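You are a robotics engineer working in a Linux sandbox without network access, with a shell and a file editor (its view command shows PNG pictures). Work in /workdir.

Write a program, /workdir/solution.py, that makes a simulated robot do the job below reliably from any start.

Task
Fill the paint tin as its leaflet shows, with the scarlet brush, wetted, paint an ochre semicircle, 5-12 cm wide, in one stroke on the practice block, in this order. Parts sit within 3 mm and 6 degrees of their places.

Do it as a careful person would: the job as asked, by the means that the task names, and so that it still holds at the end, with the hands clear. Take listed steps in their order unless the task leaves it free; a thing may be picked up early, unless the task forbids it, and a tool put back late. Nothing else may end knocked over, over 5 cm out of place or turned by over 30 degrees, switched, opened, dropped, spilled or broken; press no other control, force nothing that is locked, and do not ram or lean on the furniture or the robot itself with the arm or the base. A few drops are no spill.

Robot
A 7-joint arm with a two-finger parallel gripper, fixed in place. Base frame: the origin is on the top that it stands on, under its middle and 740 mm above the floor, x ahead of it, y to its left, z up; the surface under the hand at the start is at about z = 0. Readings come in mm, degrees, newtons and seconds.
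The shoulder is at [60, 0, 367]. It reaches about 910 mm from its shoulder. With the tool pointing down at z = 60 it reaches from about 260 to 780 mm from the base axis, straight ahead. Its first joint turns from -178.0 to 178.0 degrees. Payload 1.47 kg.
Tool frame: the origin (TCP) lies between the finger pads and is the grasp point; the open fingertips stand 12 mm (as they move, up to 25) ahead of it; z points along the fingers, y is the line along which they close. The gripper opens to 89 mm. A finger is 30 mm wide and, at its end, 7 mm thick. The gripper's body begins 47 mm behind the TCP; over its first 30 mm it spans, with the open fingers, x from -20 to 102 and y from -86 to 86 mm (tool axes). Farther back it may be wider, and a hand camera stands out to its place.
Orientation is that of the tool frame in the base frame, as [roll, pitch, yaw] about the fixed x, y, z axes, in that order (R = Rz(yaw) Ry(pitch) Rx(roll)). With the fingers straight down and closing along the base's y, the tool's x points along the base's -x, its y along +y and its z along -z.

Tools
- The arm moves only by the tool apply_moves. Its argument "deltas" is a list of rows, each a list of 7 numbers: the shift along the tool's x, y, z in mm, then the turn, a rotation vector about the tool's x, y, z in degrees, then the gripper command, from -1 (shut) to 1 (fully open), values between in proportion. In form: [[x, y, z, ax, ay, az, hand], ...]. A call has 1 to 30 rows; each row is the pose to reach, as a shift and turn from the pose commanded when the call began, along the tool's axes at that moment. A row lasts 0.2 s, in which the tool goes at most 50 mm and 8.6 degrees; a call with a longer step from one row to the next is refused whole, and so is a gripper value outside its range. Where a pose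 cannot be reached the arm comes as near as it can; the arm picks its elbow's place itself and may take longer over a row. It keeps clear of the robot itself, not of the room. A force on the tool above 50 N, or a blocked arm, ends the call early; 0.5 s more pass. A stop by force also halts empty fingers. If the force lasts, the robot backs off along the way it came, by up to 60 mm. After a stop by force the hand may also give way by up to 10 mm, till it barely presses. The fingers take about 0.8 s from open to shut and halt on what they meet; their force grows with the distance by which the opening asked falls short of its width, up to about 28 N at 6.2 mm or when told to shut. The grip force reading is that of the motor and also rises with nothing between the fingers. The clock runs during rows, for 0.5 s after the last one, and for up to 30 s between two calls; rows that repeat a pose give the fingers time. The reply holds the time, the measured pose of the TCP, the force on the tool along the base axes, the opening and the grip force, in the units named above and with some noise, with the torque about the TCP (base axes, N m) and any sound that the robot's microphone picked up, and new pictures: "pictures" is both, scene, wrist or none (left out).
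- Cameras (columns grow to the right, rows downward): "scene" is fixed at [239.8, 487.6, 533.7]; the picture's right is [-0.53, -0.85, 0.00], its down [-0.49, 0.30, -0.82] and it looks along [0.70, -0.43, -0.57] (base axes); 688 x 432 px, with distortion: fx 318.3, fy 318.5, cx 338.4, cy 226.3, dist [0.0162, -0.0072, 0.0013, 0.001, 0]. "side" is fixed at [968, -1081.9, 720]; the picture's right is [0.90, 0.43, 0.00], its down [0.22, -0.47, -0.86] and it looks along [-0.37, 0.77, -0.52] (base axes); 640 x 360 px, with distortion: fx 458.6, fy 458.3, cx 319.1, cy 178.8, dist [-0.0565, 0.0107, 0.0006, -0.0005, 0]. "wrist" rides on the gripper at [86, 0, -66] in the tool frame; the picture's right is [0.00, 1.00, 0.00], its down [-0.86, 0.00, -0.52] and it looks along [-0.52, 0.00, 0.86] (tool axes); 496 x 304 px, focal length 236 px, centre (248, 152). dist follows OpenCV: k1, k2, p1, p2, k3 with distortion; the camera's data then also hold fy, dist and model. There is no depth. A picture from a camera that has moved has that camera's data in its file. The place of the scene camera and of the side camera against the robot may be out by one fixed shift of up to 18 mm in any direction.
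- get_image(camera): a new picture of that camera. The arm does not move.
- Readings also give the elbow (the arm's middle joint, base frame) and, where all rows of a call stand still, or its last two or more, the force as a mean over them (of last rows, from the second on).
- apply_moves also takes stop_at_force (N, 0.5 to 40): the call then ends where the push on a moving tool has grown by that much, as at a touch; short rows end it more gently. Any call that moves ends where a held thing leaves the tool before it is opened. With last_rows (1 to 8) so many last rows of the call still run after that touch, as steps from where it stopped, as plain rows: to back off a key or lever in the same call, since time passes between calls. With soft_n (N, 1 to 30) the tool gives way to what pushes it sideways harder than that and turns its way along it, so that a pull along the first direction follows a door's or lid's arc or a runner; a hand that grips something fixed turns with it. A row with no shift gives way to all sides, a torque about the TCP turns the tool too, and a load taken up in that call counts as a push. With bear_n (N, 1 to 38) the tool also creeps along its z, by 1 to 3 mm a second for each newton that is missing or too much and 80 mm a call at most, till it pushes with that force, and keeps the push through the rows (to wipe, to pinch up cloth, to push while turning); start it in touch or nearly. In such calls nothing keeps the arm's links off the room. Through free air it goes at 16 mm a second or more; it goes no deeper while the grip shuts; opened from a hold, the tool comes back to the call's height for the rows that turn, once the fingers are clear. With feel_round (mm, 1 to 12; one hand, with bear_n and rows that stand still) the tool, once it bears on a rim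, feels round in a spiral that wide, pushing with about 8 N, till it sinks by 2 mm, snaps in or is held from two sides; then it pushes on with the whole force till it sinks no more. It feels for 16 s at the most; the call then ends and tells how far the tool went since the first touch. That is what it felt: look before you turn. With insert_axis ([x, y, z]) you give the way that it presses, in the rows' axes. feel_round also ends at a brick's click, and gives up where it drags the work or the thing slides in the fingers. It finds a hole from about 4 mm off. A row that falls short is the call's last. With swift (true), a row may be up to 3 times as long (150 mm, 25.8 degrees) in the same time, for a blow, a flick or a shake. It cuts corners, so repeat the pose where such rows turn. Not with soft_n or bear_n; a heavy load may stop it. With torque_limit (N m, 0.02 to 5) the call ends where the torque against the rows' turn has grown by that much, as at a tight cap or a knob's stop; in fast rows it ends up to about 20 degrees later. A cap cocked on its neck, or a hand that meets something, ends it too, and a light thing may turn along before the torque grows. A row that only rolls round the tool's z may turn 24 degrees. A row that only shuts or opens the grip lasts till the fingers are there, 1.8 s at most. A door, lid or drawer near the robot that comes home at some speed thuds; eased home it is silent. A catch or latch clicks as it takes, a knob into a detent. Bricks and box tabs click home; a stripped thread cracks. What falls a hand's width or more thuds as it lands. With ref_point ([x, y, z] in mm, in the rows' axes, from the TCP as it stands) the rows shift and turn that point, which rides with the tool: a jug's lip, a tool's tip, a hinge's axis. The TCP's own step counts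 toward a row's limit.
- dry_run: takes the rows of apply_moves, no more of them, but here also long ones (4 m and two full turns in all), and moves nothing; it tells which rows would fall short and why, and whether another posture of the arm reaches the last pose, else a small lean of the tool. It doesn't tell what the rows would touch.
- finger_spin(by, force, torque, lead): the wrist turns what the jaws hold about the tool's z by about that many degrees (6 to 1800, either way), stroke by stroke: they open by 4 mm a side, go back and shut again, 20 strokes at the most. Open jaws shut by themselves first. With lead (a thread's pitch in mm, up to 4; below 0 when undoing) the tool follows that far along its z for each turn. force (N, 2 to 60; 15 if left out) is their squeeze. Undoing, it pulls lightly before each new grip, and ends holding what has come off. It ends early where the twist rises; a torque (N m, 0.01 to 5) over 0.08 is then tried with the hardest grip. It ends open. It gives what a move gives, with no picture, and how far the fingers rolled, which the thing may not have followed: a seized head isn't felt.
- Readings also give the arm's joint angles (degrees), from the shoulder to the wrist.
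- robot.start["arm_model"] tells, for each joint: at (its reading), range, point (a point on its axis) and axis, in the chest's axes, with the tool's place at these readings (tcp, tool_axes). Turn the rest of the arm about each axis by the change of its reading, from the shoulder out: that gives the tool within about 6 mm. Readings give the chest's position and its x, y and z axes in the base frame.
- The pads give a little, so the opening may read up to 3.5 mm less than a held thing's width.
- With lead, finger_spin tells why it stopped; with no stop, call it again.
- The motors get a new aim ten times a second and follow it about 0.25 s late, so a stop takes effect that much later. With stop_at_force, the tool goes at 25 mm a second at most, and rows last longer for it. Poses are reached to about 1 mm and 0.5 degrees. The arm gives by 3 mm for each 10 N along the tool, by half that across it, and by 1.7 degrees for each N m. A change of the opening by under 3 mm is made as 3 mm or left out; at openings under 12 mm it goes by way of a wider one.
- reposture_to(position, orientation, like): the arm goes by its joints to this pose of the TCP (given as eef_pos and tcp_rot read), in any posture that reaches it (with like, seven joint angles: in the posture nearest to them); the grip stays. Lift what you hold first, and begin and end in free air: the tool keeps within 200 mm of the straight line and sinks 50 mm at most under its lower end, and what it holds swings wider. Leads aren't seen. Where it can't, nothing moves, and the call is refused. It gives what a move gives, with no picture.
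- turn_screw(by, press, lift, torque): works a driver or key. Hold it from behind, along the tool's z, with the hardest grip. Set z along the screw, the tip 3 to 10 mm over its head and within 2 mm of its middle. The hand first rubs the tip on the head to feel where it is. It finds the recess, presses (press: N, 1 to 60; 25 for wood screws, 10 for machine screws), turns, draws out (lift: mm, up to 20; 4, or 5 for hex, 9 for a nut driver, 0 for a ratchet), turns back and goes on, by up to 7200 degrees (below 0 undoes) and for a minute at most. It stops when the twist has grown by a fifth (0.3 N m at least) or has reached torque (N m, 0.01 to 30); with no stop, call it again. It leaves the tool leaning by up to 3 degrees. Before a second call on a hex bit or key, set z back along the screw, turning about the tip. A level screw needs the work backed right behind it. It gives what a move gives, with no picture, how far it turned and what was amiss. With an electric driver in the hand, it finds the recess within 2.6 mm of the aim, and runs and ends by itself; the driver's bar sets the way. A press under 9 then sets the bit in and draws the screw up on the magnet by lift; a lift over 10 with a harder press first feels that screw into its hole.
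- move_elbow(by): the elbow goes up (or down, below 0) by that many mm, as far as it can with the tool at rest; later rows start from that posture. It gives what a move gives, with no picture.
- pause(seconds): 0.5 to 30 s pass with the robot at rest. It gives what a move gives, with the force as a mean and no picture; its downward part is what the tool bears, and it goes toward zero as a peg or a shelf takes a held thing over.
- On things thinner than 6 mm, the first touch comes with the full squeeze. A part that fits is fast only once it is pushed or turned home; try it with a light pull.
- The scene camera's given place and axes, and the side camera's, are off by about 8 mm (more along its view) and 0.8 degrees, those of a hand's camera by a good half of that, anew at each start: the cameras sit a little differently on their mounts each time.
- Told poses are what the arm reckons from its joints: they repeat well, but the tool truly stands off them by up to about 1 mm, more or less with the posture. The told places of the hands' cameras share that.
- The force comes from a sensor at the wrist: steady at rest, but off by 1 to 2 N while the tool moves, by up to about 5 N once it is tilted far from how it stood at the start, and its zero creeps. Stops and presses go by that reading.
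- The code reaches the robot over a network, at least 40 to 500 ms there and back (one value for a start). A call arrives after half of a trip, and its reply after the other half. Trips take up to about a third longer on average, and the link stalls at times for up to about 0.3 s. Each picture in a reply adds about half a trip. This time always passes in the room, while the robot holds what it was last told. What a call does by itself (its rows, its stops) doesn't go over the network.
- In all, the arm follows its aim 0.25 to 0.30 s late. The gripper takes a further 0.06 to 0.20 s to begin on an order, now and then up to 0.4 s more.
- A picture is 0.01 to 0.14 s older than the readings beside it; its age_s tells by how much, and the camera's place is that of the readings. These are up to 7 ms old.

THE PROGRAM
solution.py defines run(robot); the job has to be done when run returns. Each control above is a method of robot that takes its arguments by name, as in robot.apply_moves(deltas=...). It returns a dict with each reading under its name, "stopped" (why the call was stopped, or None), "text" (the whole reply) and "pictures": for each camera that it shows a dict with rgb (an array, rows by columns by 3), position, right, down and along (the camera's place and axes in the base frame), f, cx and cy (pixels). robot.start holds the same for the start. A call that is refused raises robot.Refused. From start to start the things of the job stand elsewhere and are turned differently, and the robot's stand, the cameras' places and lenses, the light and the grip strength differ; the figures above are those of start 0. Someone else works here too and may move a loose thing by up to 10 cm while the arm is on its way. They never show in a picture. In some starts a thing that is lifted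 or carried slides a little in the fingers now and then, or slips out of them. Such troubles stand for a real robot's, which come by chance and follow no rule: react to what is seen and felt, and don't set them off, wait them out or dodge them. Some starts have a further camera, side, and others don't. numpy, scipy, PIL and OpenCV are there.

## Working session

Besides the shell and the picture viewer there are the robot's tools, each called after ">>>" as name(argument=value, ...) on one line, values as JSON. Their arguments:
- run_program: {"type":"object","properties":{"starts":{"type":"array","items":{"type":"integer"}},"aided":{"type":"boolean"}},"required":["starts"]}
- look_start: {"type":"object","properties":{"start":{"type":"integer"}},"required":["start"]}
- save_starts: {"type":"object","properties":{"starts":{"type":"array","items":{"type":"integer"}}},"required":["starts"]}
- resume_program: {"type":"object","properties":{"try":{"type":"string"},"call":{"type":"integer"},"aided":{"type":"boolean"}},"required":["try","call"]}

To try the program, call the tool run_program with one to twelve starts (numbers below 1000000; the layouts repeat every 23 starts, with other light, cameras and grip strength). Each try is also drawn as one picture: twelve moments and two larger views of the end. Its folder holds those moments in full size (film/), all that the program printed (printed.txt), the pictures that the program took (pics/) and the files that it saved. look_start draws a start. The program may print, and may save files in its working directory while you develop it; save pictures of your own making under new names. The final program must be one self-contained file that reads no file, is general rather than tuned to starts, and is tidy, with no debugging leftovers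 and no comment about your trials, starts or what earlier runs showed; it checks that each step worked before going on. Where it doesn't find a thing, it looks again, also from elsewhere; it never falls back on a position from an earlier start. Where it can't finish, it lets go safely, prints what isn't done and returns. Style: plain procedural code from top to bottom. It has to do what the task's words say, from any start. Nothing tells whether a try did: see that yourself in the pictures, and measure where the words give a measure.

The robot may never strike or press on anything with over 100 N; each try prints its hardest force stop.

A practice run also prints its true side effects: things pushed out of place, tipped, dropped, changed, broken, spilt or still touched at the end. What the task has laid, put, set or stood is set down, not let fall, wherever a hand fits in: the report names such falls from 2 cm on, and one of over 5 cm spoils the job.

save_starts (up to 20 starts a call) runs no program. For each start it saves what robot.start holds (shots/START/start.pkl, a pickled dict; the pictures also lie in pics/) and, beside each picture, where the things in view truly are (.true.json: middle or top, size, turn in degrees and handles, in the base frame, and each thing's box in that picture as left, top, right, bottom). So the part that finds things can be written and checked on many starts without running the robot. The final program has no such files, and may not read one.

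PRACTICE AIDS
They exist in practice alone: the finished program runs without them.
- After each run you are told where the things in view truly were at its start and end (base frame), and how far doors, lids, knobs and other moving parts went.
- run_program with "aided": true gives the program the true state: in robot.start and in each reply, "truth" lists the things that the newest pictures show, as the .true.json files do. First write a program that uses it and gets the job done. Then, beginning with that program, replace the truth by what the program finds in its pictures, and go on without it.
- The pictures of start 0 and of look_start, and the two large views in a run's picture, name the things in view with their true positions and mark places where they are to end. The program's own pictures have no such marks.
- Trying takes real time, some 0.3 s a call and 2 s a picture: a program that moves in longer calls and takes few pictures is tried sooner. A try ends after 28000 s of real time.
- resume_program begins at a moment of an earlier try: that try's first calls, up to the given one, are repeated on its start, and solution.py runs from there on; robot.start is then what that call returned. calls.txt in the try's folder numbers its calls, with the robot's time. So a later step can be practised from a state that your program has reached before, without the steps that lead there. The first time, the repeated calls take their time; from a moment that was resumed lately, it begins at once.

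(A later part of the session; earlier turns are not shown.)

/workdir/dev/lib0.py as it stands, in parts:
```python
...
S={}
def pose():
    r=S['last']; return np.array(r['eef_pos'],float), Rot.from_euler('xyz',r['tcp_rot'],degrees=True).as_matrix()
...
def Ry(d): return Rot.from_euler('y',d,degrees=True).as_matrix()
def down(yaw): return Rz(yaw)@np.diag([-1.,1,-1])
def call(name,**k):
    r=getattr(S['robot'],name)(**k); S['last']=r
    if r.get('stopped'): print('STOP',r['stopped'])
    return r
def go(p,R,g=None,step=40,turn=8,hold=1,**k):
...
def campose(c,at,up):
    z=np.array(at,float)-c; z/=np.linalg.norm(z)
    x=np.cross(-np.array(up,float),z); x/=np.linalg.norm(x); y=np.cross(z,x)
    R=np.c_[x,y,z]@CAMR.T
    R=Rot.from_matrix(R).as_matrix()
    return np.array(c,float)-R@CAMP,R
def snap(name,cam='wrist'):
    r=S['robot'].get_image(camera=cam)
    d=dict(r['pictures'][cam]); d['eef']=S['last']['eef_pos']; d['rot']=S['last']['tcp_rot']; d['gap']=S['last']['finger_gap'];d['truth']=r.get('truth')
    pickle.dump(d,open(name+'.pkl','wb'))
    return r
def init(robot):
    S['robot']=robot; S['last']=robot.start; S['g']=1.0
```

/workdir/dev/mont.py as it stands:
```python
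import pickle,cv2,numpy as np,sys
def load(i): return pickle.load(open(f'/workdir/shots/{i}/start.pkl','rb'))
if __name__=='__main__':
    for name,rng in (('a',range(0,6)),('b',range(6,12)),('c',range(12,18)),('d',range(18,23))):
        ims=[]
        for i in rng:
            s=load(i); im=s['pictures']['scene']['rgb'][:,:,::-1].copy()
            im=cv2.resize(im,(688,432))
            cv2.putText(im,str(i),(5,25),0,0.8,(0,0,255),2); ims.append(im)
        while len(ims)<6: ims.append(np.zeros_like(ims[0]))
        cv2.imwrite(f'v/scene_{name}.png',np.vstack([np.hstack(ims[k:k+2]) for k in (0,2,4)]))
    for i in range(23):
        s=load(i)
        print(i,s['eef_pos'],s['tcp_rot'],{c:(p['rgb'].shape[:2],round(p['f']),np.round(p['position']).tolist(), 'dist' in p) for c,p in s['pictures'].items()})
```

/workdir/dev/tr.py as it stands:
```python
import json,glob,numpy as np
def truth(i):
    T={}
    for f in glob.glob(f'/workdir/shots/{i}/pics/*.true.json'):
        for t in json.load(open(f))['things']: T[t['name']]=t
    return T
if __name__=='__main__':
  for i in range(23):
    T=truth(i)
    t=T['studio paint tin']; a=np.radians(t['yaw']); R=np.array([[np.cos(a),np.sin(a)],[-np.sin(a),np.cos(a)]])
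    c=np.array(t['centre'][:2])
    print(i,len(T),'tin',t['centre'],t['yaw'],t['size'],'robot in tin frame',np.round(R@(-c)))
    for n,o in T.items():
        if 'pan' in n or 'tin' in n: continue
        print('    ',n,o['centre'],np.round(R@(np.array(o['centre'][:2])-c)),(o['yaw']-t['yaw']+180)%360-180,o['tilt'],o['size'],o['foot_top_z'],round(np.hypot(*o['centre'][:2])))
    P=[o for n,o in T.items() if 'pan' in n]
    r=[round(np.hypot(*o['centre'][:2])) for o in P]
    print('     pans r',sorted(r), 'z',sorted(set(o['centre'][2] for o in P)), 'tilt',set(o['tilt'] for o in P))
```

```bash
cd /workdir; ls runs/003_start1 runs/003_start1/*/; cut -c1-300 runs/003_start1/printed.txt | grep -v "'name'" | head -60; cat runs/003_start1/calls.txt | cut -c1-200
cat > dev/show.py <<'E'
import sys,pickle,cv2,numpy as np,glob
# show.py dir scale cols names...
d=sys.argv[1]; s=float(sys.argv[2]); cols=int(sys.argv[3]); ims=[]
for n in sys.argv[4:]:
    f=glob.glob(f'{d}/**/{n}.pkl',recursive=True)
    if f: im=pickle.load(open(f[0],'rb'))['rgb'][:,:,::-1]
    else: im=cv2.imread(sorted(glob.glob(f'{d}/pics/{n}*.png'))[0])
    im=cv2.resize(im,(int(496*s),int(304*s)),interpolation=cv2.INTER_CUBIC); cv2.putText(im,n,(5,20),0,0.6,(0,0,255),2); ims.append(im)
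while len(ims)%cols: ims.append(np.zeros_like(ims[0]))
cv2.imwrite('/workdir/v/a.png',np.vstack([np.hstack(ims[k:k+cols]) for k in range(0,len(ims),cols)]))
E
python3 dev/show.py runs/003_start1 1.6 2 a0 a1 a2 a3 a4 l0
```

```text
runs/003_start1:
a0.pkl
a1.pkl
a2.pkl
a3.pkl
a4.pkl
calls.txt
film
film.png
l0.pkl
l0s.pkl
pics
printed.txt
solution.py

runs/003_start1/film/:
00_0s.png
01_0s.png
02_5s.png
03_5s.png
04_12s.png
05_12s.png
06_20s.png
07_20s.png
08_21s.png
09_21s.png
10_21s.png
11_21s.png

runs/003_start1/pics/:
000_scene.json
000_scene.png
000_side.json
000_side.png
000_wrist.json
000_wrist.png
002_wrist.json
002_wrist.png
005_wrist.json
005_wrist.png
007_wrist.json
007_wrist.png
009_wrist.json
009_wrist.png
012_wrist.json
012_wrist.png
017_wrist.json
017_wrist.png
018_scene.json
018_scene.png
dict_keys(['stopped', 'text', 'time', 'eef_pos', 'tcp_rot', 'wrist_force', 'ft_torque', 'finger_gap', 'grasp_force', 'joint angles', 'elbow', 'chest position', 'chest axes', 'truth', 'pictures', 'arm_model'])
/workdir/runs/003_start1
dict_keys(['stopped', 'text', 'taken', 'truth', 'pictures']) taken
[470.         350.80120845 210.49304235] [[ 1.66533454e-16  1.00000000e+00  1.66533454e-16]
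 [-2.22978830e-02 -1.66533454e-16  9.99751371e-01]
 [ 9.99751371e-01 -1.66533454e-16  2.22978830e-02]]
time: 20.2
eef_pos: [470.8, 349.9, 209.6]
tcp_rot: [-3.2, -88.4, -87.1]
wrist_force: [2.6, -2.2, -4.0]
ft_torque: [0.6, -0.03, 0.38]
finger_gap: 88.8
grasp_force: 0.1
joint angles: [-158.2, -65.2, 171.3, 102.0, -69.9, -94.8, 15.0]
elbow: [329.9, 99.1, 443.0]
joints allow a turn about the tool's z of: [160.0, -190.0]
chest position: [0.1, -0.0, 367.1]
chest axes: [[1.0, 0.0, 0.0], [0.0, 1.0, 0.0], [0.0, 0.0, 1.0]]
1 3.3 s apply_moves
2 3.5 s get_image
3 5.4 s apply_moves
4 5.5 s get_image
5 7.0 s apply_moves
6 7.2 s get_image
7 9.0 s apply_moves
8 9.2 s get_image
9 11.8 s apply_moves
10 12.0 s get_image
11 14.0 s apply_moves
12 14.3 s dry_run
13 20.2 s apply_moves
14 20.4 s get_image
15 20.7 s get_image
```

View /workdir/v/a.png

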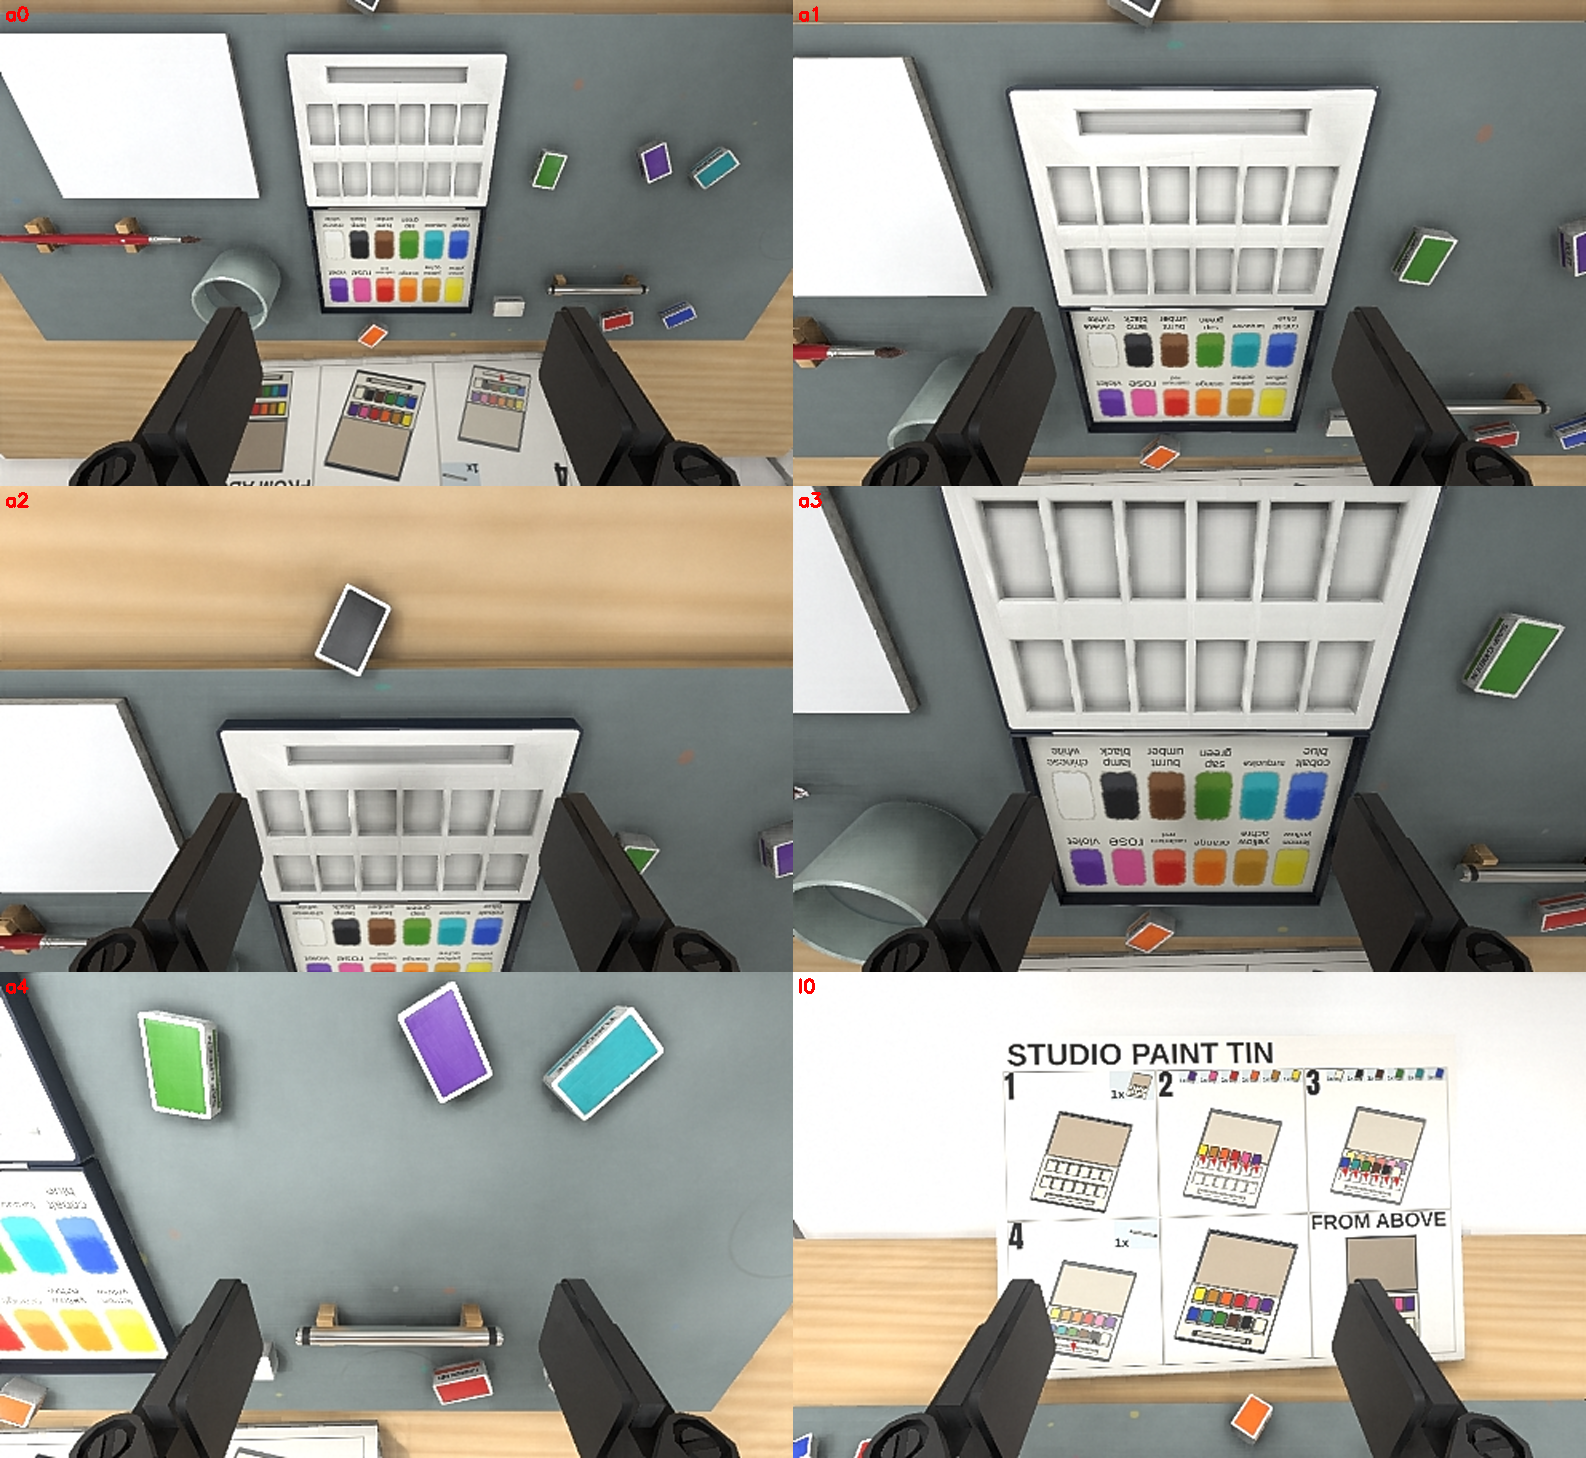

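```bash
cd /workdir; cat > dev/e2.py <<'E'
def touch(maxd=40,f=3):
    p,R=pose(); d=R.T@np.array([0,0,-1.])
    rows=[[*(float(x) for x in d*maxd*(i+1)/30),0,0,0,S['g']] for i in range(30)]
    r=call('apply_moves',deltas=rows,stop_at_force=f)
    return r
def run(robot):
    init(robot)
    T=np.array([490,230,0.])
    go(T+[-130,-20,120],down(90))
    for gap in (89,70,50,40,30,19,9,0):
        g=gap/44.5-1
        go(T+[-130,-30,45],down(90),g=g,hold=5)
        if gap in (89,50,30,9,0): snap(f'f{gap}')
        r=touch(25)
        r2=call('pause',seconds=0.5)
        print(gap,r['finger_gap'],r['eef_pos'],r['wrist_force'],r2['eef_pos'],r2['wrist_force'])
    for tilt in (15,30,45,60,-15):
        go(T+[-130,-30,60],down(90)@Ry(-tilt),g=30/44.5-1,hold=3)
        go(T+[-130,-30,46],down(90)@Ry(-tilt))
        r=touch(25); r2=call('pause',seconds=0.5)
        print('tilt',tilt,r['finger_gap'],r2['eef_pos'],r2['tcp_rot'],r2['wrist_force'],r2['ft_torque'])
    go(T+[-130,-30,150],down(90),g=1)
    # pan close-ups
    P=np.array([363,257,18.])
    for k,(yaw,tilt) in enumerate(((0,0),(80,0),(80,25),(-10,25))):
        R=down(yaw)@Ry(-tilt); go(P-R@np.array([0,0,50.]),R); snap(f'p{k}')
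    go([400,250,200],down(0))
    go([690,320,110],down(90)); snap('b0')
    go([620,330,130],down(0)); snap('b1')
    go([490,200,250],down(90))
    n=np.array([0,-0.87,0.5])
    for k,(x,z) in enumerate(((-130,195),(-20,195),(90,195),(-130,90),(-20,90),(90,90))):
        L=T+[x,270+z*0.53,z]
        p,R=campose(L+n*165+[0,0,0],L+[0,-10,-18],[0,0,1])
        go(p,R); snap(f'l{k}')
E
cat dev/lib0.py dev/e2.py > solution.py
python3 - <<'E'
import pickle,numpy as np,cv2
# leaflet corners by triangulating the wrist view with the scene view
def ray(p,uv):
    x=np.array([(uv[0]-p['cx'])/p['f'],(uv[1]-p['cy'])/p['f']])
    return np.array(p['position']),x[0]*p['right']+x[1]*p['down']+p['along']
def plane(p,uv,z):
    o,d=ray(p,uv); return o+d*(z-o[2])/d[2]
l=pickle.load(open('runs/003_start1/l0.pkl','rb'))
a=pickle.load(open('runs/003_start1/a0.pkl','rb'))
print(plane(l,((1465-793)/1.6,(1360-972)/1.6),0),plane(l,((1060-793)/1.6,(1379-972)/1.6),0),plane(a,(540/1.6,353/1.6),0),plane(a,(265/1.6,363/1.6),0))
print('mat',plane(a,(380/1.6,341/1.6),12),plane(a,(45/1.6,338/1.6),12),plane(a,(380/1.6,12/1.6),12))
def tri(A):
    M=np.zeros((3,3));b=np.zeros(3)
    for o,d in A:
        d=d/np.linalg.norm(d);P=np.eye(3)-np.outer(d,d);M+=P;b+=P@o
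    return np.linalg.solve(M,b)
print('centre of panel 5 lid corner',tri([ray(l,((1208-793)/1.6,(1229-972)/1.6)),ray(a,(403/1.6,480/1.6))]),tri([ray(l,((1175-793)/1.6,(1338-972)/1.6)),ray(a,(422/1.6,375/1.6))]))
E
```

```text
[730.58005088 522.37061847   0.        ] [354.91362364 504.43749966   0.        ] [319.13600266 489.86466048   0.        ] [650.1125777  506.88175161   0.        ]
mat [508.85961461 457.42197406  12.        ] [881.11337827 452.50355122  12.        ] [501.86773486 143.25106416  12.        ]
centre of panel 5 lid corner [487.03311141 621.01643914  81.49792085] [452.23773589 616.25340809 -71.50585743]
```

```bash
cd /workdir; sed -i 's/((-130,195),(-20,195),(90,195),(-130,90),(-20,90),(90,90))/((-110,200),(25,200),(160,200),(-110,85),(25,85),(160,85))/; s/L=T+\[x,270+z\*0.53,z\]/L=T+[x,275+z*0.45,z]/; s/n\*165/n*175/' dev/e2.py; cat dev/lib0.py dev/e2.py > solution.py
```

```text
(no output)
```

>>> run_program(starts=[1])

```text
start 1: the program ran to its end; ended at 122 s after 77 calls; force stops 1, the hardest at 50 N; side effects: none; picture: runs/004_start1/film.png
truly, at the start (base frame, mm): studio paint tin middle [490.0, 230.0, 17.0], turned 0.0 degrees; lemon yellow whole pan middle [285.0, 69.0, 6.0], turned 3.0 degrees; yellow ochre whole pan middle [175.0, 28.0, 6.0], turned -94.0 degrees; orange whole pan middle [516.0, 447.0, 18.0], turned -37.0 degrees; cadmium red whole pan middle [254.0, 426.0, 18.0], turned -70.0 degrees; rose whole pan middle [158.0, 193.0, 18.0], turned 166.0 degrees; violet whole pan middle [276.0, 250.0, 18.0], turned -150.0 degrees; cobalt blue whole pan middle [190.0, 420.0, 18.0], turned -53.0 degrees; turquoise whole pan middle [224.0, 256.0, 18.0], turned 140.0 degrees; sap green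 whole pan middle [363.0, 257.0, 18.0], turned 170.0 degrees; burnt umber whole pan middle [191.0, 138.0, 14.0], turned 6.0 degrees; lamp black whole pan middle [509.0, 129.0, 12.0], turned -28.0 degrees; chinese white whole pan middle [373.0, 408.0, 18.0], turned 90.0 degrees; travel brush tube middle [290.0, 380.0, 24.0], turned 0.0 degrees; scarlet brush middle [765.0, 320.0, 27.0], turned 180.0 degrees; practice block middle [695.0, 220.0, 16.0], turned 0.0 degrees
truly, at the end (base frame, mm): studio paint tin middle [490.0, 230.0, 17.0], turned 0.0 degrees; lemon yellow whole pan middle [285.0, 69.0, 6.0], turned 3.0 degrees; yellow ochre whole pan middle [175.0, 28.0, 6.0], turned -94.0 degrees; orange whole pan middle [516.0, 447.0, 18.0], turned -37.0 degrees; cadmium red whole pan middle [254.0, 426.0, 18.0], turned -70.0 degrees; rose whole pan middle [158.0, 193.0, 18.0], turned 166.0 degrees; violet whole pan middle [276.0, 250.0, 18.0], turned -150.0 degrees; cobalt blue whole pan middle [190.0, 420.0, 18.0], turned -53.0 degrees; turquoise whole pan middle [224.0, 256.0, 18.0], turned 140.0 degrees; sap green whole pan middle [348.0, 312.0, 18.0], turned 170.0 degrees; burnt umber whole pan middle [191.0, 138.0, 14.0], turned 6.0 degrees; lamp black whole pan middle [509.0, 129.0, 11.0], turned -28.0 degrees; chinese white whole pan middle [373.0, 408.0, 18.0], turned 90.0 degrees; travel brush tube middle [290.0, 380.0, 24.0], turned 0.0 degrees; scarlet brush middle [765.0, 320.0, 27.0], turned 180.0 degrees; practice block middle [695.0, 220.0, 16.0], turned 0.0 degrees
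_torque: [0.06, -0.03, 0.0]
finger_gap: 88.8
grasp_force: 0.1
joint angles: [-139.8, -47.1, 174.7, 76.9, 176.0, -53.3, 27.4]
elbow: [254.0, 158.1, 528.1]
out of reach, approached as far as the
short [ -0.4  56.2 -66.3] time: 114.2
eef_pos: [489.6, 256.2, 183.7]
tcp_rot: [-172.8, 3.6, -144.5]
wrist_force: [-0.1, -0.4, 0.3]
ft_torque: [0.06, -0.01, 0.0]
finger_gap: 88.8
grasp_force: 0.1
joint angles: [-142.6, -40.5, 176.3, 82.9, 174.1, -53.1, 2.8]
elbow: [244.9, 137.0, 555.9]
out of reach, approached as far as the a
short [ 105.5 -238.6  -11.9] time: 115.2
eef_pos: [485.5, 261.8, 183.8]
tcp_rot: [-173.0, 2.8, -147.4]
wrist_force: [-0.2, -0.3, 0.7]
ft_torque: [0.06, -0.03, -0.01]
finger_gap: 88.8
grasp_force: 0.1
joint angles: [-141.5, -41.7, 175.6, 81.1, 174.9, -55.0, 5.7]
elbow: [245.9, 143.1, 550.8]
out of reach, approached as far as the
short [ -29.5 -237.4  -12.2] time: 116.4
eef_pos: [485.5, 263.0, 183.5]
tcp_rot: [-173.0, 2.8, -147.3]
wrist_force: [-0.2, -0.3, 0.3]
ft_torque: [0.04, -0.03, 0.0]
finger_gap: 88.8
grasp_force: 0.0
joint angles: [-141.4, -41.9, 175.6, 80.8, 174.9, -55.1, 5.7]
elbow: [246.1, 143.2, 550.0]
out of reach, approached as far as the a
short [-164.4 -236.4  -12. ] time: 117.7
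eef_pos: [485.6, 264.0, 183.7]
tcp_rot: [-173.0, 2.8, -147.8]
wrist_force: [-0.1, -0.5, 0.3]
ft_torque: [0.08, -0.01, 0.01]
finger_gap: 88.8
grasp_force: 0.0
joint angles: [-141.2, -42.1, 175.4, 80.4, 175.0, -55.3, 6.2]
elbow: [245.9, 143.9, 549.0]
out of reach, approached as far as the 
short [ 105.2 -183.9  101.9] time: 119.0
eef_pos: [485.2, 264.7, 182.6]
tcp_rot: [-173.2, 2.6, -148.8]
wrist_force: [-0.4, -0.6, 0.2]
ft_torque: [0.08, -0.07, 0.02]
finger_gap: 88.8
grasp_force: 0.1
joint angles: [-141.2, -42.5, 175.3, 80.1, 175.4, -55.6, 6.9]
elbow: [246.9, 145.2, 547.9]
out of reach, approached as far as the 
short [ -30.4 -182.6  102.2] time: 120.3
eef_pos: [484.6, 266.0, 182.9]
tcp_rot: [-173.2, 2.6, -148.8]
wrist_force: [-0.3, -0.5, 0.2]
ft_torque: [0.08, -0.04, 0.01]
finger_gap: 88.8
grasp_force: 0.1
joint angles: [-141.0, -42.4, 175.3, 80.0, 175.4, -55.6, 7.0]
elbow: [246.0, 145.1, 548.1]
out of reach, approached as far as the 
short [-164.4 -182.9  102. ] time: 121.5
eef_pos: [485.6, 265.7, 182.7]
tcp_rot: [-173.2, 2.6, -149.3]
wrist_force: [0.0, -0.4, 0.0]
ft_torque: [0.06, -0.01, 0.01]
finger_gap: 88.8
grasp_force: 0.0
joint angles: [-141.0, -42.7, 175.1, 79.7, 175.5, -55.8, 7.3]
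elbow: [247.1, 146.0, 547.0]
out of reach, approached as far as the a
```

```bash
cd /workdir; cut -c1-200 runs/004_start1/printed.txt | head -62; python3 dev/show.py runs/004_start1 1.6 2 f89 f30 f9 f0 p0 p2
```

```text
STOP stopped in row 19: the force on the tool changed by as much as was asked; the commanded pose now lies on the row's line, as far along as the tool got
89 88.8 [360.3, 199.6, 32.9] [-0.1, 0.0, 0.3] [360.3, 199.6, 33.0] [-0.7, -0.1, 0.8]
STOP stopped in row 20: the force on the tool changed by as much as was asked; the commanded pose now lies on the row's line, as far along as the tool got
70 69.9 [359.7, 200.3, 30.9] [-1.0, -0.2, 1.8] [359.7, 200.3, 30.9] [-0.1, 0.0, 0.9]
STOP stopped in row 14: the force on the tool changed by as much as was asked; the commanded pose now lies on the row's line, as far along as the tool got
50 49.7 [359.8, 200.1, 34.9] [0.0, 0.1, 0.3] [359.8, 200.0, 34.9] [0.0, 0.2, 0.2]
STOP stopped in row 13: the force on the tool changed by as much as was asked; the commanded pose now lies on the row's line, as far along as the tool got
40 39.6 [359.7, 199.8, 36.1] [0.1, 0.0, 0.4] [359.6, 199.7, 36.1] [0.0, -0.3, 0.4]
STOP stopped in row 12: the force on the tool changed by as much as was asked; the commanded pose now lies on the row's line, as far along as the tool got
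30 29.6 [360.6, 200.1, 37.0] [0.0, 0.2, 0.3] [360.6, 200.1, 37.0] [0.0, 0.3, 0.3]
STOP stopped in row 12: the force on the tool changed by as much as was asked; the commanded pose now lies on the row's line, as far along as the tool got
19 18.9 [359.8, 199.8, 37.4] [-0.1, 0.1, 0.3] [359.8, 199.7, 37.4] [0.0, -0.1, 0.2]
STOP stopped in row 12: the force on the tool changed by as much as was asked; the commanded pose now lies on the row's line, as far along as the tool got
9 9.6 [360.1, 200.3, 37.2] [-0.2, -0.2, 0.2] [360.1, 200.3, 37.2] [-0.1, -0.2, 0.1]
STOP stopped in row 12: the force on the tool changed by as much as was asked; the commanded pose now lies on the row's line, as far along as the tool got
0 0.0 [360.0, 200.2, 36.4] [0.0, -0.3, 0.3] [360.0, 200.2, 36.4] [0.1, 0.0, 0.6]
STOP stopped in row 9: the force on the tool changed by as much as was asked; the commanded pose now lies on the row's line, as far along as the tool got
tilt 15 30.0 [359.1, 200.0, 40.2] [179.9, 14.8, -90.0] [0.4, -0.3, -0.5] [0.06, 0.06, 0.01]
STOP stopped in row 9: the force on the tool changed by as much as was asked; the commanded pose now lies on the row's line, as far along as the tool got
tilt 30 30.0 [360.3, 199.7, 41.1] [179.9, 30.1, -90.1] [0.7, -0.5, -0.8] [0.11, 0.1, 0.06]
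STOP stopped in row 9: the force on the tool changed by as much as was asked; the commanded pose now lies on the row's line, as far along as the tool got
tilt 45 30.0 [359.6, 199.9, 40.5] [-179.9, 44.9, -90.0] [1.5, -0.6, -1.9] [0.3, 0.15, 0.15]
STOP stopped in row 2: the force on the tool passed its limit at 50 N (the readings are from after the stop); the commanded pose is now the measured one
short [-0.4  0.2  4.4] time: 82.3
eef_pos: [359.6, 200.2, 50.4]
tcp_rot: [-179.7, 59.9, -89.8]
wrist_force: [1.7, -0.8, -2.4]
ft_torque: [0.4, 0.13, 0.22]
finger_gap: 30.0
grasp_force: 0.0
joint angles: [-124.3, -49.4, 133.8, 145.2, 108.6, 92.4, 7.6]
elbow: [230.0, 182.0, 530.1]
joints allow a turn about the tool's z of: 
STOP stopped in row 3: the force on the tool changed by as much as was asked; the commanded pose now lies on the row's line, as far along as the tool got
tilt 60 30.0 [360.1, 199.9, 50.7] [-179.6, 59.8, -89.8] [1.7, -1.4, -2.2] [0.36, 0.15, 0.22]
STOP stopped in row 9: the force on the tool changed by as much as was asked; the commanded pose now lies on the row's line, as far along as the tool got
tilt -15 30.0 [360.1, 200.3, 39.8] [179.9, -14.8, -90.0] [-0.3, -0.1, 0.7] [0.04, -0.05, 0.01]
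short [-10.3   1.2 -22.6] time: 109.5
eef_pos: [389.7, 251.2, 177.4]
tcp_rot: [-178.4, 5.8, 178.3]
wrist_force: [-0.2, -0.4, 0.3]
ft_torque: [0.06, -0.02, 0.0]
finger_gap: 88.8
grasp_force: 0.2
joint angles: [-135.9, -25.8, 176.4, 108.0, 174.8, -43.1, 46.4]
elbow: [188.1, 119.0, 608.2]
out of reach, approached as far as the 
short [-242.5  -55.3   53.8] time: 110.9
eef_pos: [447.5, 264.7, 163.8]
tcp_rot: [-175.8, 5.5, -163.6]
wrist_force: [0.1, -0.3, 0.3]
ft_torque: [0.06, 0.0, 0.0]
finger_gap: 88.8
grasp_force: 0.1
joint angles: [-139.3, -36.4, 176.5, 93.4, 174.6, -46.9, 25.3]
elbow: [226.2, 137.9, 572.0]
out of reach, approached as far as the arm
short [-128.3  -48.4   24.3] time: 112.3
eef_pos: [491.7, 281.6, 154.3]
tcp_rot: [-174.8, 5.7, -168.2]
wrist_force: [-0.2, -0.5, -0.1]
ft_torque: [0.06, -0.03, 0.0]
```

View /workdir/v/a.png

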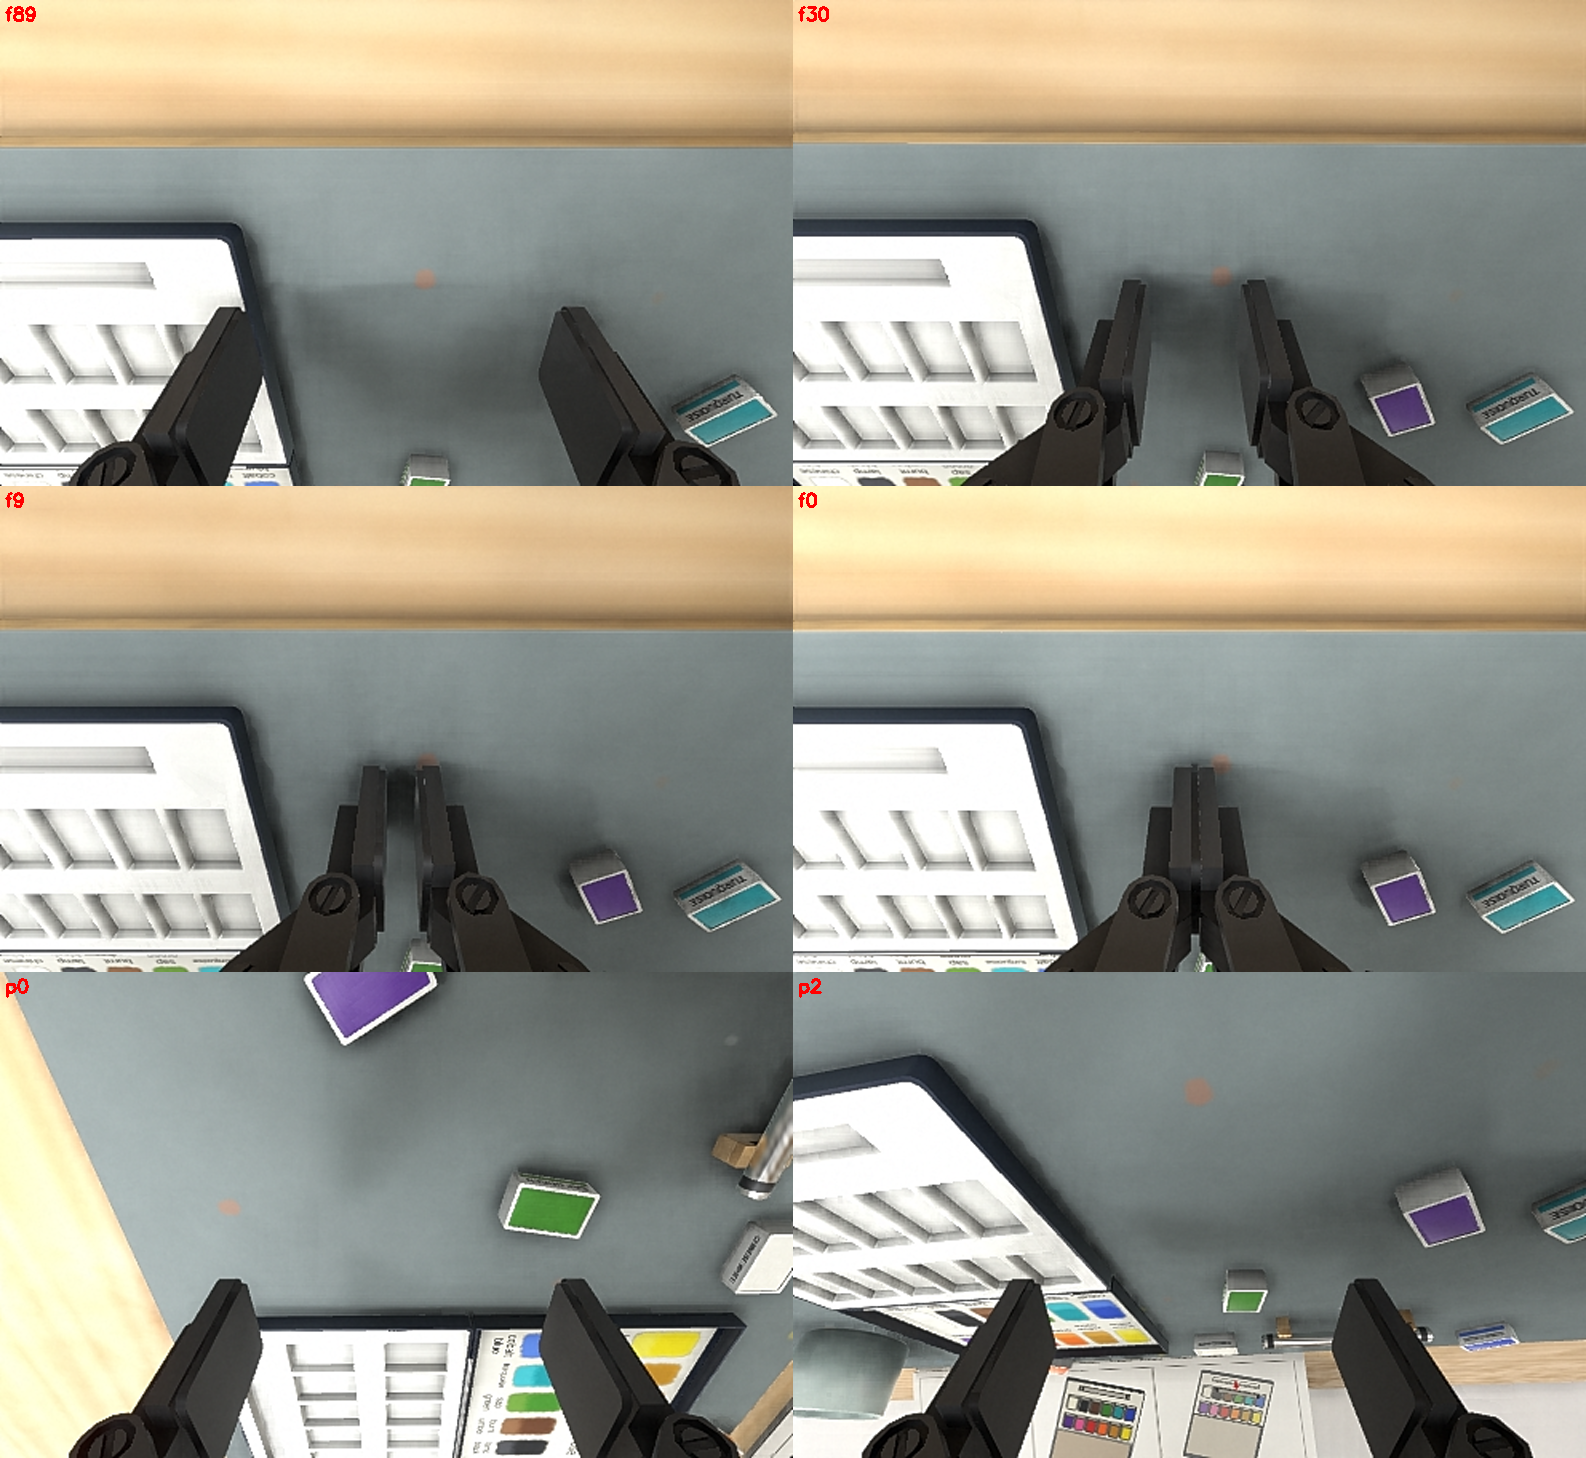

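```bash
cd /workdir
cat > dev/kin.py <<'E'
class Arm: pass
def setup_arm(m,chest):
    Arm.at=np.array(m['at']); Arm.lim=np.array(m['range']); Arm.pt=np.array(m['point'])+chest; ax=np.array(m['axis']); Arm.ax=ax/np.linalg.norm(ax,axis=1)[:,None]
    Arm.tcp=np.array(m['tcp'])+chest; Arm.R=Rot.from_matrix(np.array(m['tool_axes']).T).as_matrix()
def fk(q):
    R=np.eye(3); t=np.zeros(3); P=[];A=[]
    for i in range(7):
        P.append(R@Arm.pt[i]+t); A.append(R@Arm.ax[i])
        r=cv2.Rodrigues(Arm.ax[i]*np.radians(q[i]-Arm.at[i]))[0]
        t=t+R@(Arm.pt[i]-r@Arm.pt[i]); R=R@r
    return R@Arm.tcp+t,R@Arm.R,np.array(P),np.array(A)
def ik(p,R,q0,it=60):
    q=np.array(q0,float); q[2]=0; idx=[0,1,3,4,5,6]
    for _ in range(it):
        p1,R1,P,A=fk(q); e=np.r_[p-p1,200*cv2.Rodrigues(R@R1.T)[0].ravel()]
        if np.linalg.norm(e)<0.05: return q
        J=np.r_[np.cross(A,p1-P).T,200*A.T][:,idx]
        d=np.degrees(np.linalg.solve(J.T@J+np.eye(6)*25,J.T@e)); d*=min(1,25/np.abs(d).max()); q[idx]+=d
    return None
E
python3 - <<'E'
import sys; sys.path.insert(0,'dev')
exec(open('dev/lib0.py').read()); exec(open('dev/kin.py').read())
from mont import load
np.set_printoptions(suppress=True,precision=1,linewidth=150)
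for i in (0,1,4,14):
    s=load(i); setup_arm(s['arm_model'],np.array(s['chest position']))
    print(s['joint angles'])
    p,R,P,A=fk(np.zeros(7)); print(p,R.round(3).tolist()); 
    if i<2: print(P,A.round(3).tolist())
print(fk([-124.3, -49.4, 133.8, 145.2, 108.6, 92.4, 7.6])[0],[359.6, 200.2, 50.4])
print(fk([-158.2, -65.2, 171.3, 102.0, -69.9, -94.8, 15.0])[0],[470.8, 349.9, 209.6])
for r in (200,230,260,300,400,500,600,700,760,780):
    print(r,ik(np.array([r,0,40.]),down(0),[0,20,0,110,0,50,170]))
E
```

```text
[-51.0, 7.1, 17.6, 120.1, -2.7, 53.1, 148.1]
[ -41.    -0.2 1249.2] [[-1.0, 0.0, 0.0], [-0.0, -1.0, -0.0], [0.0, -0.0, 1.0]]
[[  60.    -0.2  366.9]
 [  60.    -0.2  366.9]
 [  60.    -0.2  659.9]
 [ 112.5   -0.2  659.9]
 [  35.    -0.2 1002.4]
 [  35.    -0.2 1002.4]
 [ -41.1   -0.3 1099.4]] [[0.0, 0.0, 1.0], [-0.0, 1.0, 0.0], [-0.0, 0.0, 1.0], [-0.0, 1.0, 0.0], [0.0, -0.0, 1.0], [-0.0, 1.0, 0.0], [0.0, -0.0, 1.0]]
[-94.7, -51.2, 65.4, 123.9, 45.3, 85.5, 134.4]
[ -41.     0.  1249.4] [[-1.0, 0.0, -0.0], [-0.0, -1.0, 0.0], [-0.0, 0.0, 1.0]]
[[  60.1    0.   367.1]
 [  60.1    0.   367.1]
 [  60.1    0.   660.2]
 [ 112.6    0.   660.1]
 [  35.     0.1 1002.6]
 [  35.     0.1 1002.6]
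 [ -41.     0.  1099.6]] [[0.0, 0.0, 1.0], [-0.0, 1.0, 0.0], [-0.0, 0.0, 1.0], [-0.0, 1.0, -0.0], [-0.0, 0.0, 1.0], [-0.0, 1.0, -0.0], [-0.0, 0.0, 1.0]]
[76.0, -4.2, 6.2, 121.6, 0.5, 62.5, -98.1]
[ -41.    -0.  1249.1] [[-1.0, 0.0, 0.0], [-0.0, -1.0, -0.0], [0.0, -0.0, 1.0]]
[102.9, 5.3, 6.7, 108.4, -0.7, 66.3, -70.1]
[ -40.9    0.  1249.4] [[-1.0, -0.0, 0.0], [0.0, -1.0, -0.0], [0.0, -0.0, 1.0]]
[360.1 199.8  50.5] [359.6, 200.2, 50.4]
[470.3 350.5 210. ] [470.8, 349.9, 209.6]
200 [ -0.   18.    0.  187.4  -0.  -25.3 180. ]
230 [ -0.   15.    0.  183.1  -0.  -18.1 180. ]
260 [ -0.   14.3   0.  178.3  -0.  -12.7 180. ]
300 [ -0.   15.2   0.  171.6  -0.   -6.8 180. ]
400 [  0.   21.3   0.  153.4   0.1   5.2 180. ]
500 [  0.   30.3   0.  133.4   0.   16.3 180. ]
600 [  0.   41.5   0.  110.3   0.   28.3 180. ]
700 [ -0.   56.6   0.   80.4   0.   43.  180. ]
760 [ -0.   71.7   0.   51.5   0.   56.8 180. ]
780 [ -0.   85.7   0.   25.3   0.   69.1 180. ]
```

```bash
cd /workdir; cat > dev/geo.py <<'E'
import numpy as np,cv2
from mont import load
from tr import truth
np.set_printoptions(suppress=True,precision=1,linewidth=150)
def ray(p,uv):
    K=np.array([[p['f'],0,p['cx']],[0,p.get('fy',p['f']),p['cy']],[0,0,1]])
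    x=cv2.undistortPoints(np.array([[uv]],float),K,np.array(p.get('dist',np.zeros(5)),float))[0,0]
    return np.array(p['position']),x[0]*p['right']+x[1]*p['down']+p['along']
def plane(p,uv,z):
    o,d=ray(p,uv); return o+d*(z-o[2])/d[2]
def totin(i,P):
    t=truth(i)['studio paint tin']; a=np.radians(t['yaw']); R=np.array([[np.cos(a),np.sin(a),0],[-np.sin(a),np.cos(a),0],[0,0,1]])
    return R@(P-[t['centre'][0],t['centre'][1],0])
def tri(L):
    M=np.zeros((3,3));b=np.zeros(3)
    for i,uv in L:
        o,d=ray(load(i)['pictures']['scene'],uv); o2=totin(i,o); d=totin(i,o+d)-o2; o=o2
        d=d/np.linalg.norm(d);P=np.eye(3)-np.outer(d,d);M+=P;b+=P@o
    return np.linalg.solve(M,b)
if __name__=='__main__':
    S=lambda i:load(i)['pictures']['scene']
    print('plate',[plane(S(3),uv,100) for uv in ((492,146),(440,218),(574,286),(605,190))])
    print('plate',[plane(S(2),uv,100) for uv in ((232,169),(242,265),(62,312))])
    print('plate',[plane(S(12),uv,100) for uv in ((414,226),(426,383),(660,408),(555,236))])
    print('plate',[plane(S(6),uv,100) for uv in ((254,91),(326,164),(409,118),(333,57))])
    print('leaf TL',tri([(13,(341,131)),(3,(110,119)),(15,(180,90)),(11,(377,153))]))
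    print('leaf TR',tri([(13,(527,142)),(3,(284,49)),(15,(332,30)),(5,(608,271)),(8,(458,190))]))
    print('leaf BL',tri([(13,(333,246)),(3,(208,248)),(15,(248,217)),(11,(372,241))]))
    print('leaf BR',tri([(13,(495,262)),(3,(328,169)),(15,(367,153)),(5,(487,391)),(8,(354,325))]))
    print('shelf corner',tri([(10,(210,57)),(7,(204,100))]), tri([(9,(281,90)),(10,(210,57)),(5,(448,66))]))
    print('switch',tri([(10,(308,161)),(7,(272,178)),(13,(288,50)),(0,(195,140))]))
    print('table',[totin(1,plane(S(1),uv,0)) for uv in ((455,147),(589,263),(155,333))],[totin(11,plane(S(11),uv,0)) for uv in ((112,390),(258,203),(585,232))])
    print('mat',[totin(13,plane(S(13),uv,12)) for uv in ((266,248),(200,381),(596,294))])
E
cd dev; python3 geo.py; cd ..
cat > dev/e3.py <<'E'
def rep(p,R,like):
    q=ik(np.array(p,float),R,like); t0=S['last']['time']
    try:
        r=call('reposture_to',position=[float(x) for x in p],orientation=[float(x) for x in Rot.from_matrix(R).as_euler('xyz',degrees=True)],like=[float(x) for x in q])
        print('rep',q,np.array(r['joint angles']),np.array(r['eef_pos'])-p,round(r['time']-t0,1))
    except S['robot'].Refused as e: print('refused',e)
def run(robot):
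    np.set_printoptions(suppress=True,precision=1,linewidth=150)
    init(robot); setup_arm(robot.start['arm_model'],np.array(robot.start['chest position']))
    T=np.array([490,230,0.])
    q0=[30,20,0,110,0,50,120]
    rep(T+[0,0,250],down(90),q0)
    print(S['last']['text'])
    n=np.array([0,-0.87,0.5])
    for k,(x,z) in enumerate(((-110,200),(25,200),(160,200),(160,85),(25,85),(-110,85))):
        L=T+[x,275+z*0.45,z]
        p,R=campose(L+n*175+[0,0,0],L+[0,-10,-18],[0,0,1])
        if k==0:
            p1=p+[0,-100,60]
            qq=[ik(p1,R,[40,0,0,110,a,b,c]) for a in (-90,0,90) for b in (-60,60) for c in (-90,90)]
            qq=[(q+180)%360-180 for q in qq if q is not None]; print(np.array(qq))
            qq=[q for q in qq if np.all(q>Arm.lim[:,0]) and np.all(q<Arm.lim[:,1])]
            rep(p1,R,max(qq,key=lambda q:q[5]))
        go(p,R); snap(f'l{k}'); print(S['last']['joint angles'])
    go(p+[0,-100,80],R)
    rep(T+[0,0,200],down(90),q0)
    for P,yaw in (([690,320,110],90),([620,330,130],180),([620,380,130],90),([300,100,100],90),([290,0,80],30),([400,400,80],90),([200,400,80],180),([600,100,80],90),([490,230,60],180),([290,380,60],180),([290,330,90],90)):
        go(P,down(yaw)); print(P,yaw,S['last']['joint angles'],np.array(S['last']['eef_pos'])-P); snap(f'b{P[0]}_{P[1]}')
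E
cat dev/lib0.py dev/kin.py dev/e3.py > solution.py
```

```text
plate [array([ 157.5, -130.5,  100. ]), array([134.9, 219.1, 100. ]), array([-123.6,  201.8,  100. ]), array([-117.6, -133.6,  100. ])]
plate [array([142.1, 252.1, 100. ]), array([150.2, -96.3, 100. ]), array([-136.9, -111.6,  100. ])]
plate [array([ 133.2, -130.8,  100. ]), array([138.2, 218.3, 100. ]), array([-142.6,  216. ,  100. ]), array([-146.8, -129.6,  100. ])]
plate [array([ 124.4, -155.6,  100. ]), array([111.9, 195.5, 100. ]), array([-164. ,  191.6,  100. ]), array([-158. , -158.9,  100. ])]
leaf TL [-206.1  420.6  281.3]
leaf TR [207.  440.  282.2]
leaf BL [-210.5  310.3  -18.5]
leaf BR [204.9 290.   -4.4]
shelf corner [-454.6   88.   675.2] [-516.4  185.8  685.4]
switch [-360.5  477.5  419.8]
table [array([633.4, 531.2,   0. ]), array([ 620.7, -314.5,    0. ]), array([-599.4, -299.3,    0. ])] [array([-610.4, -350.6,    0. ]), array([-677.7,  474.3,    0. ]), array([535.1, 445.4,   0. ])]
mat [array([-406.9,  238.2,   12. ]), array([-410.8,  -79.3,   12. ]), array([395.1, 229.4,  12. ])]
```

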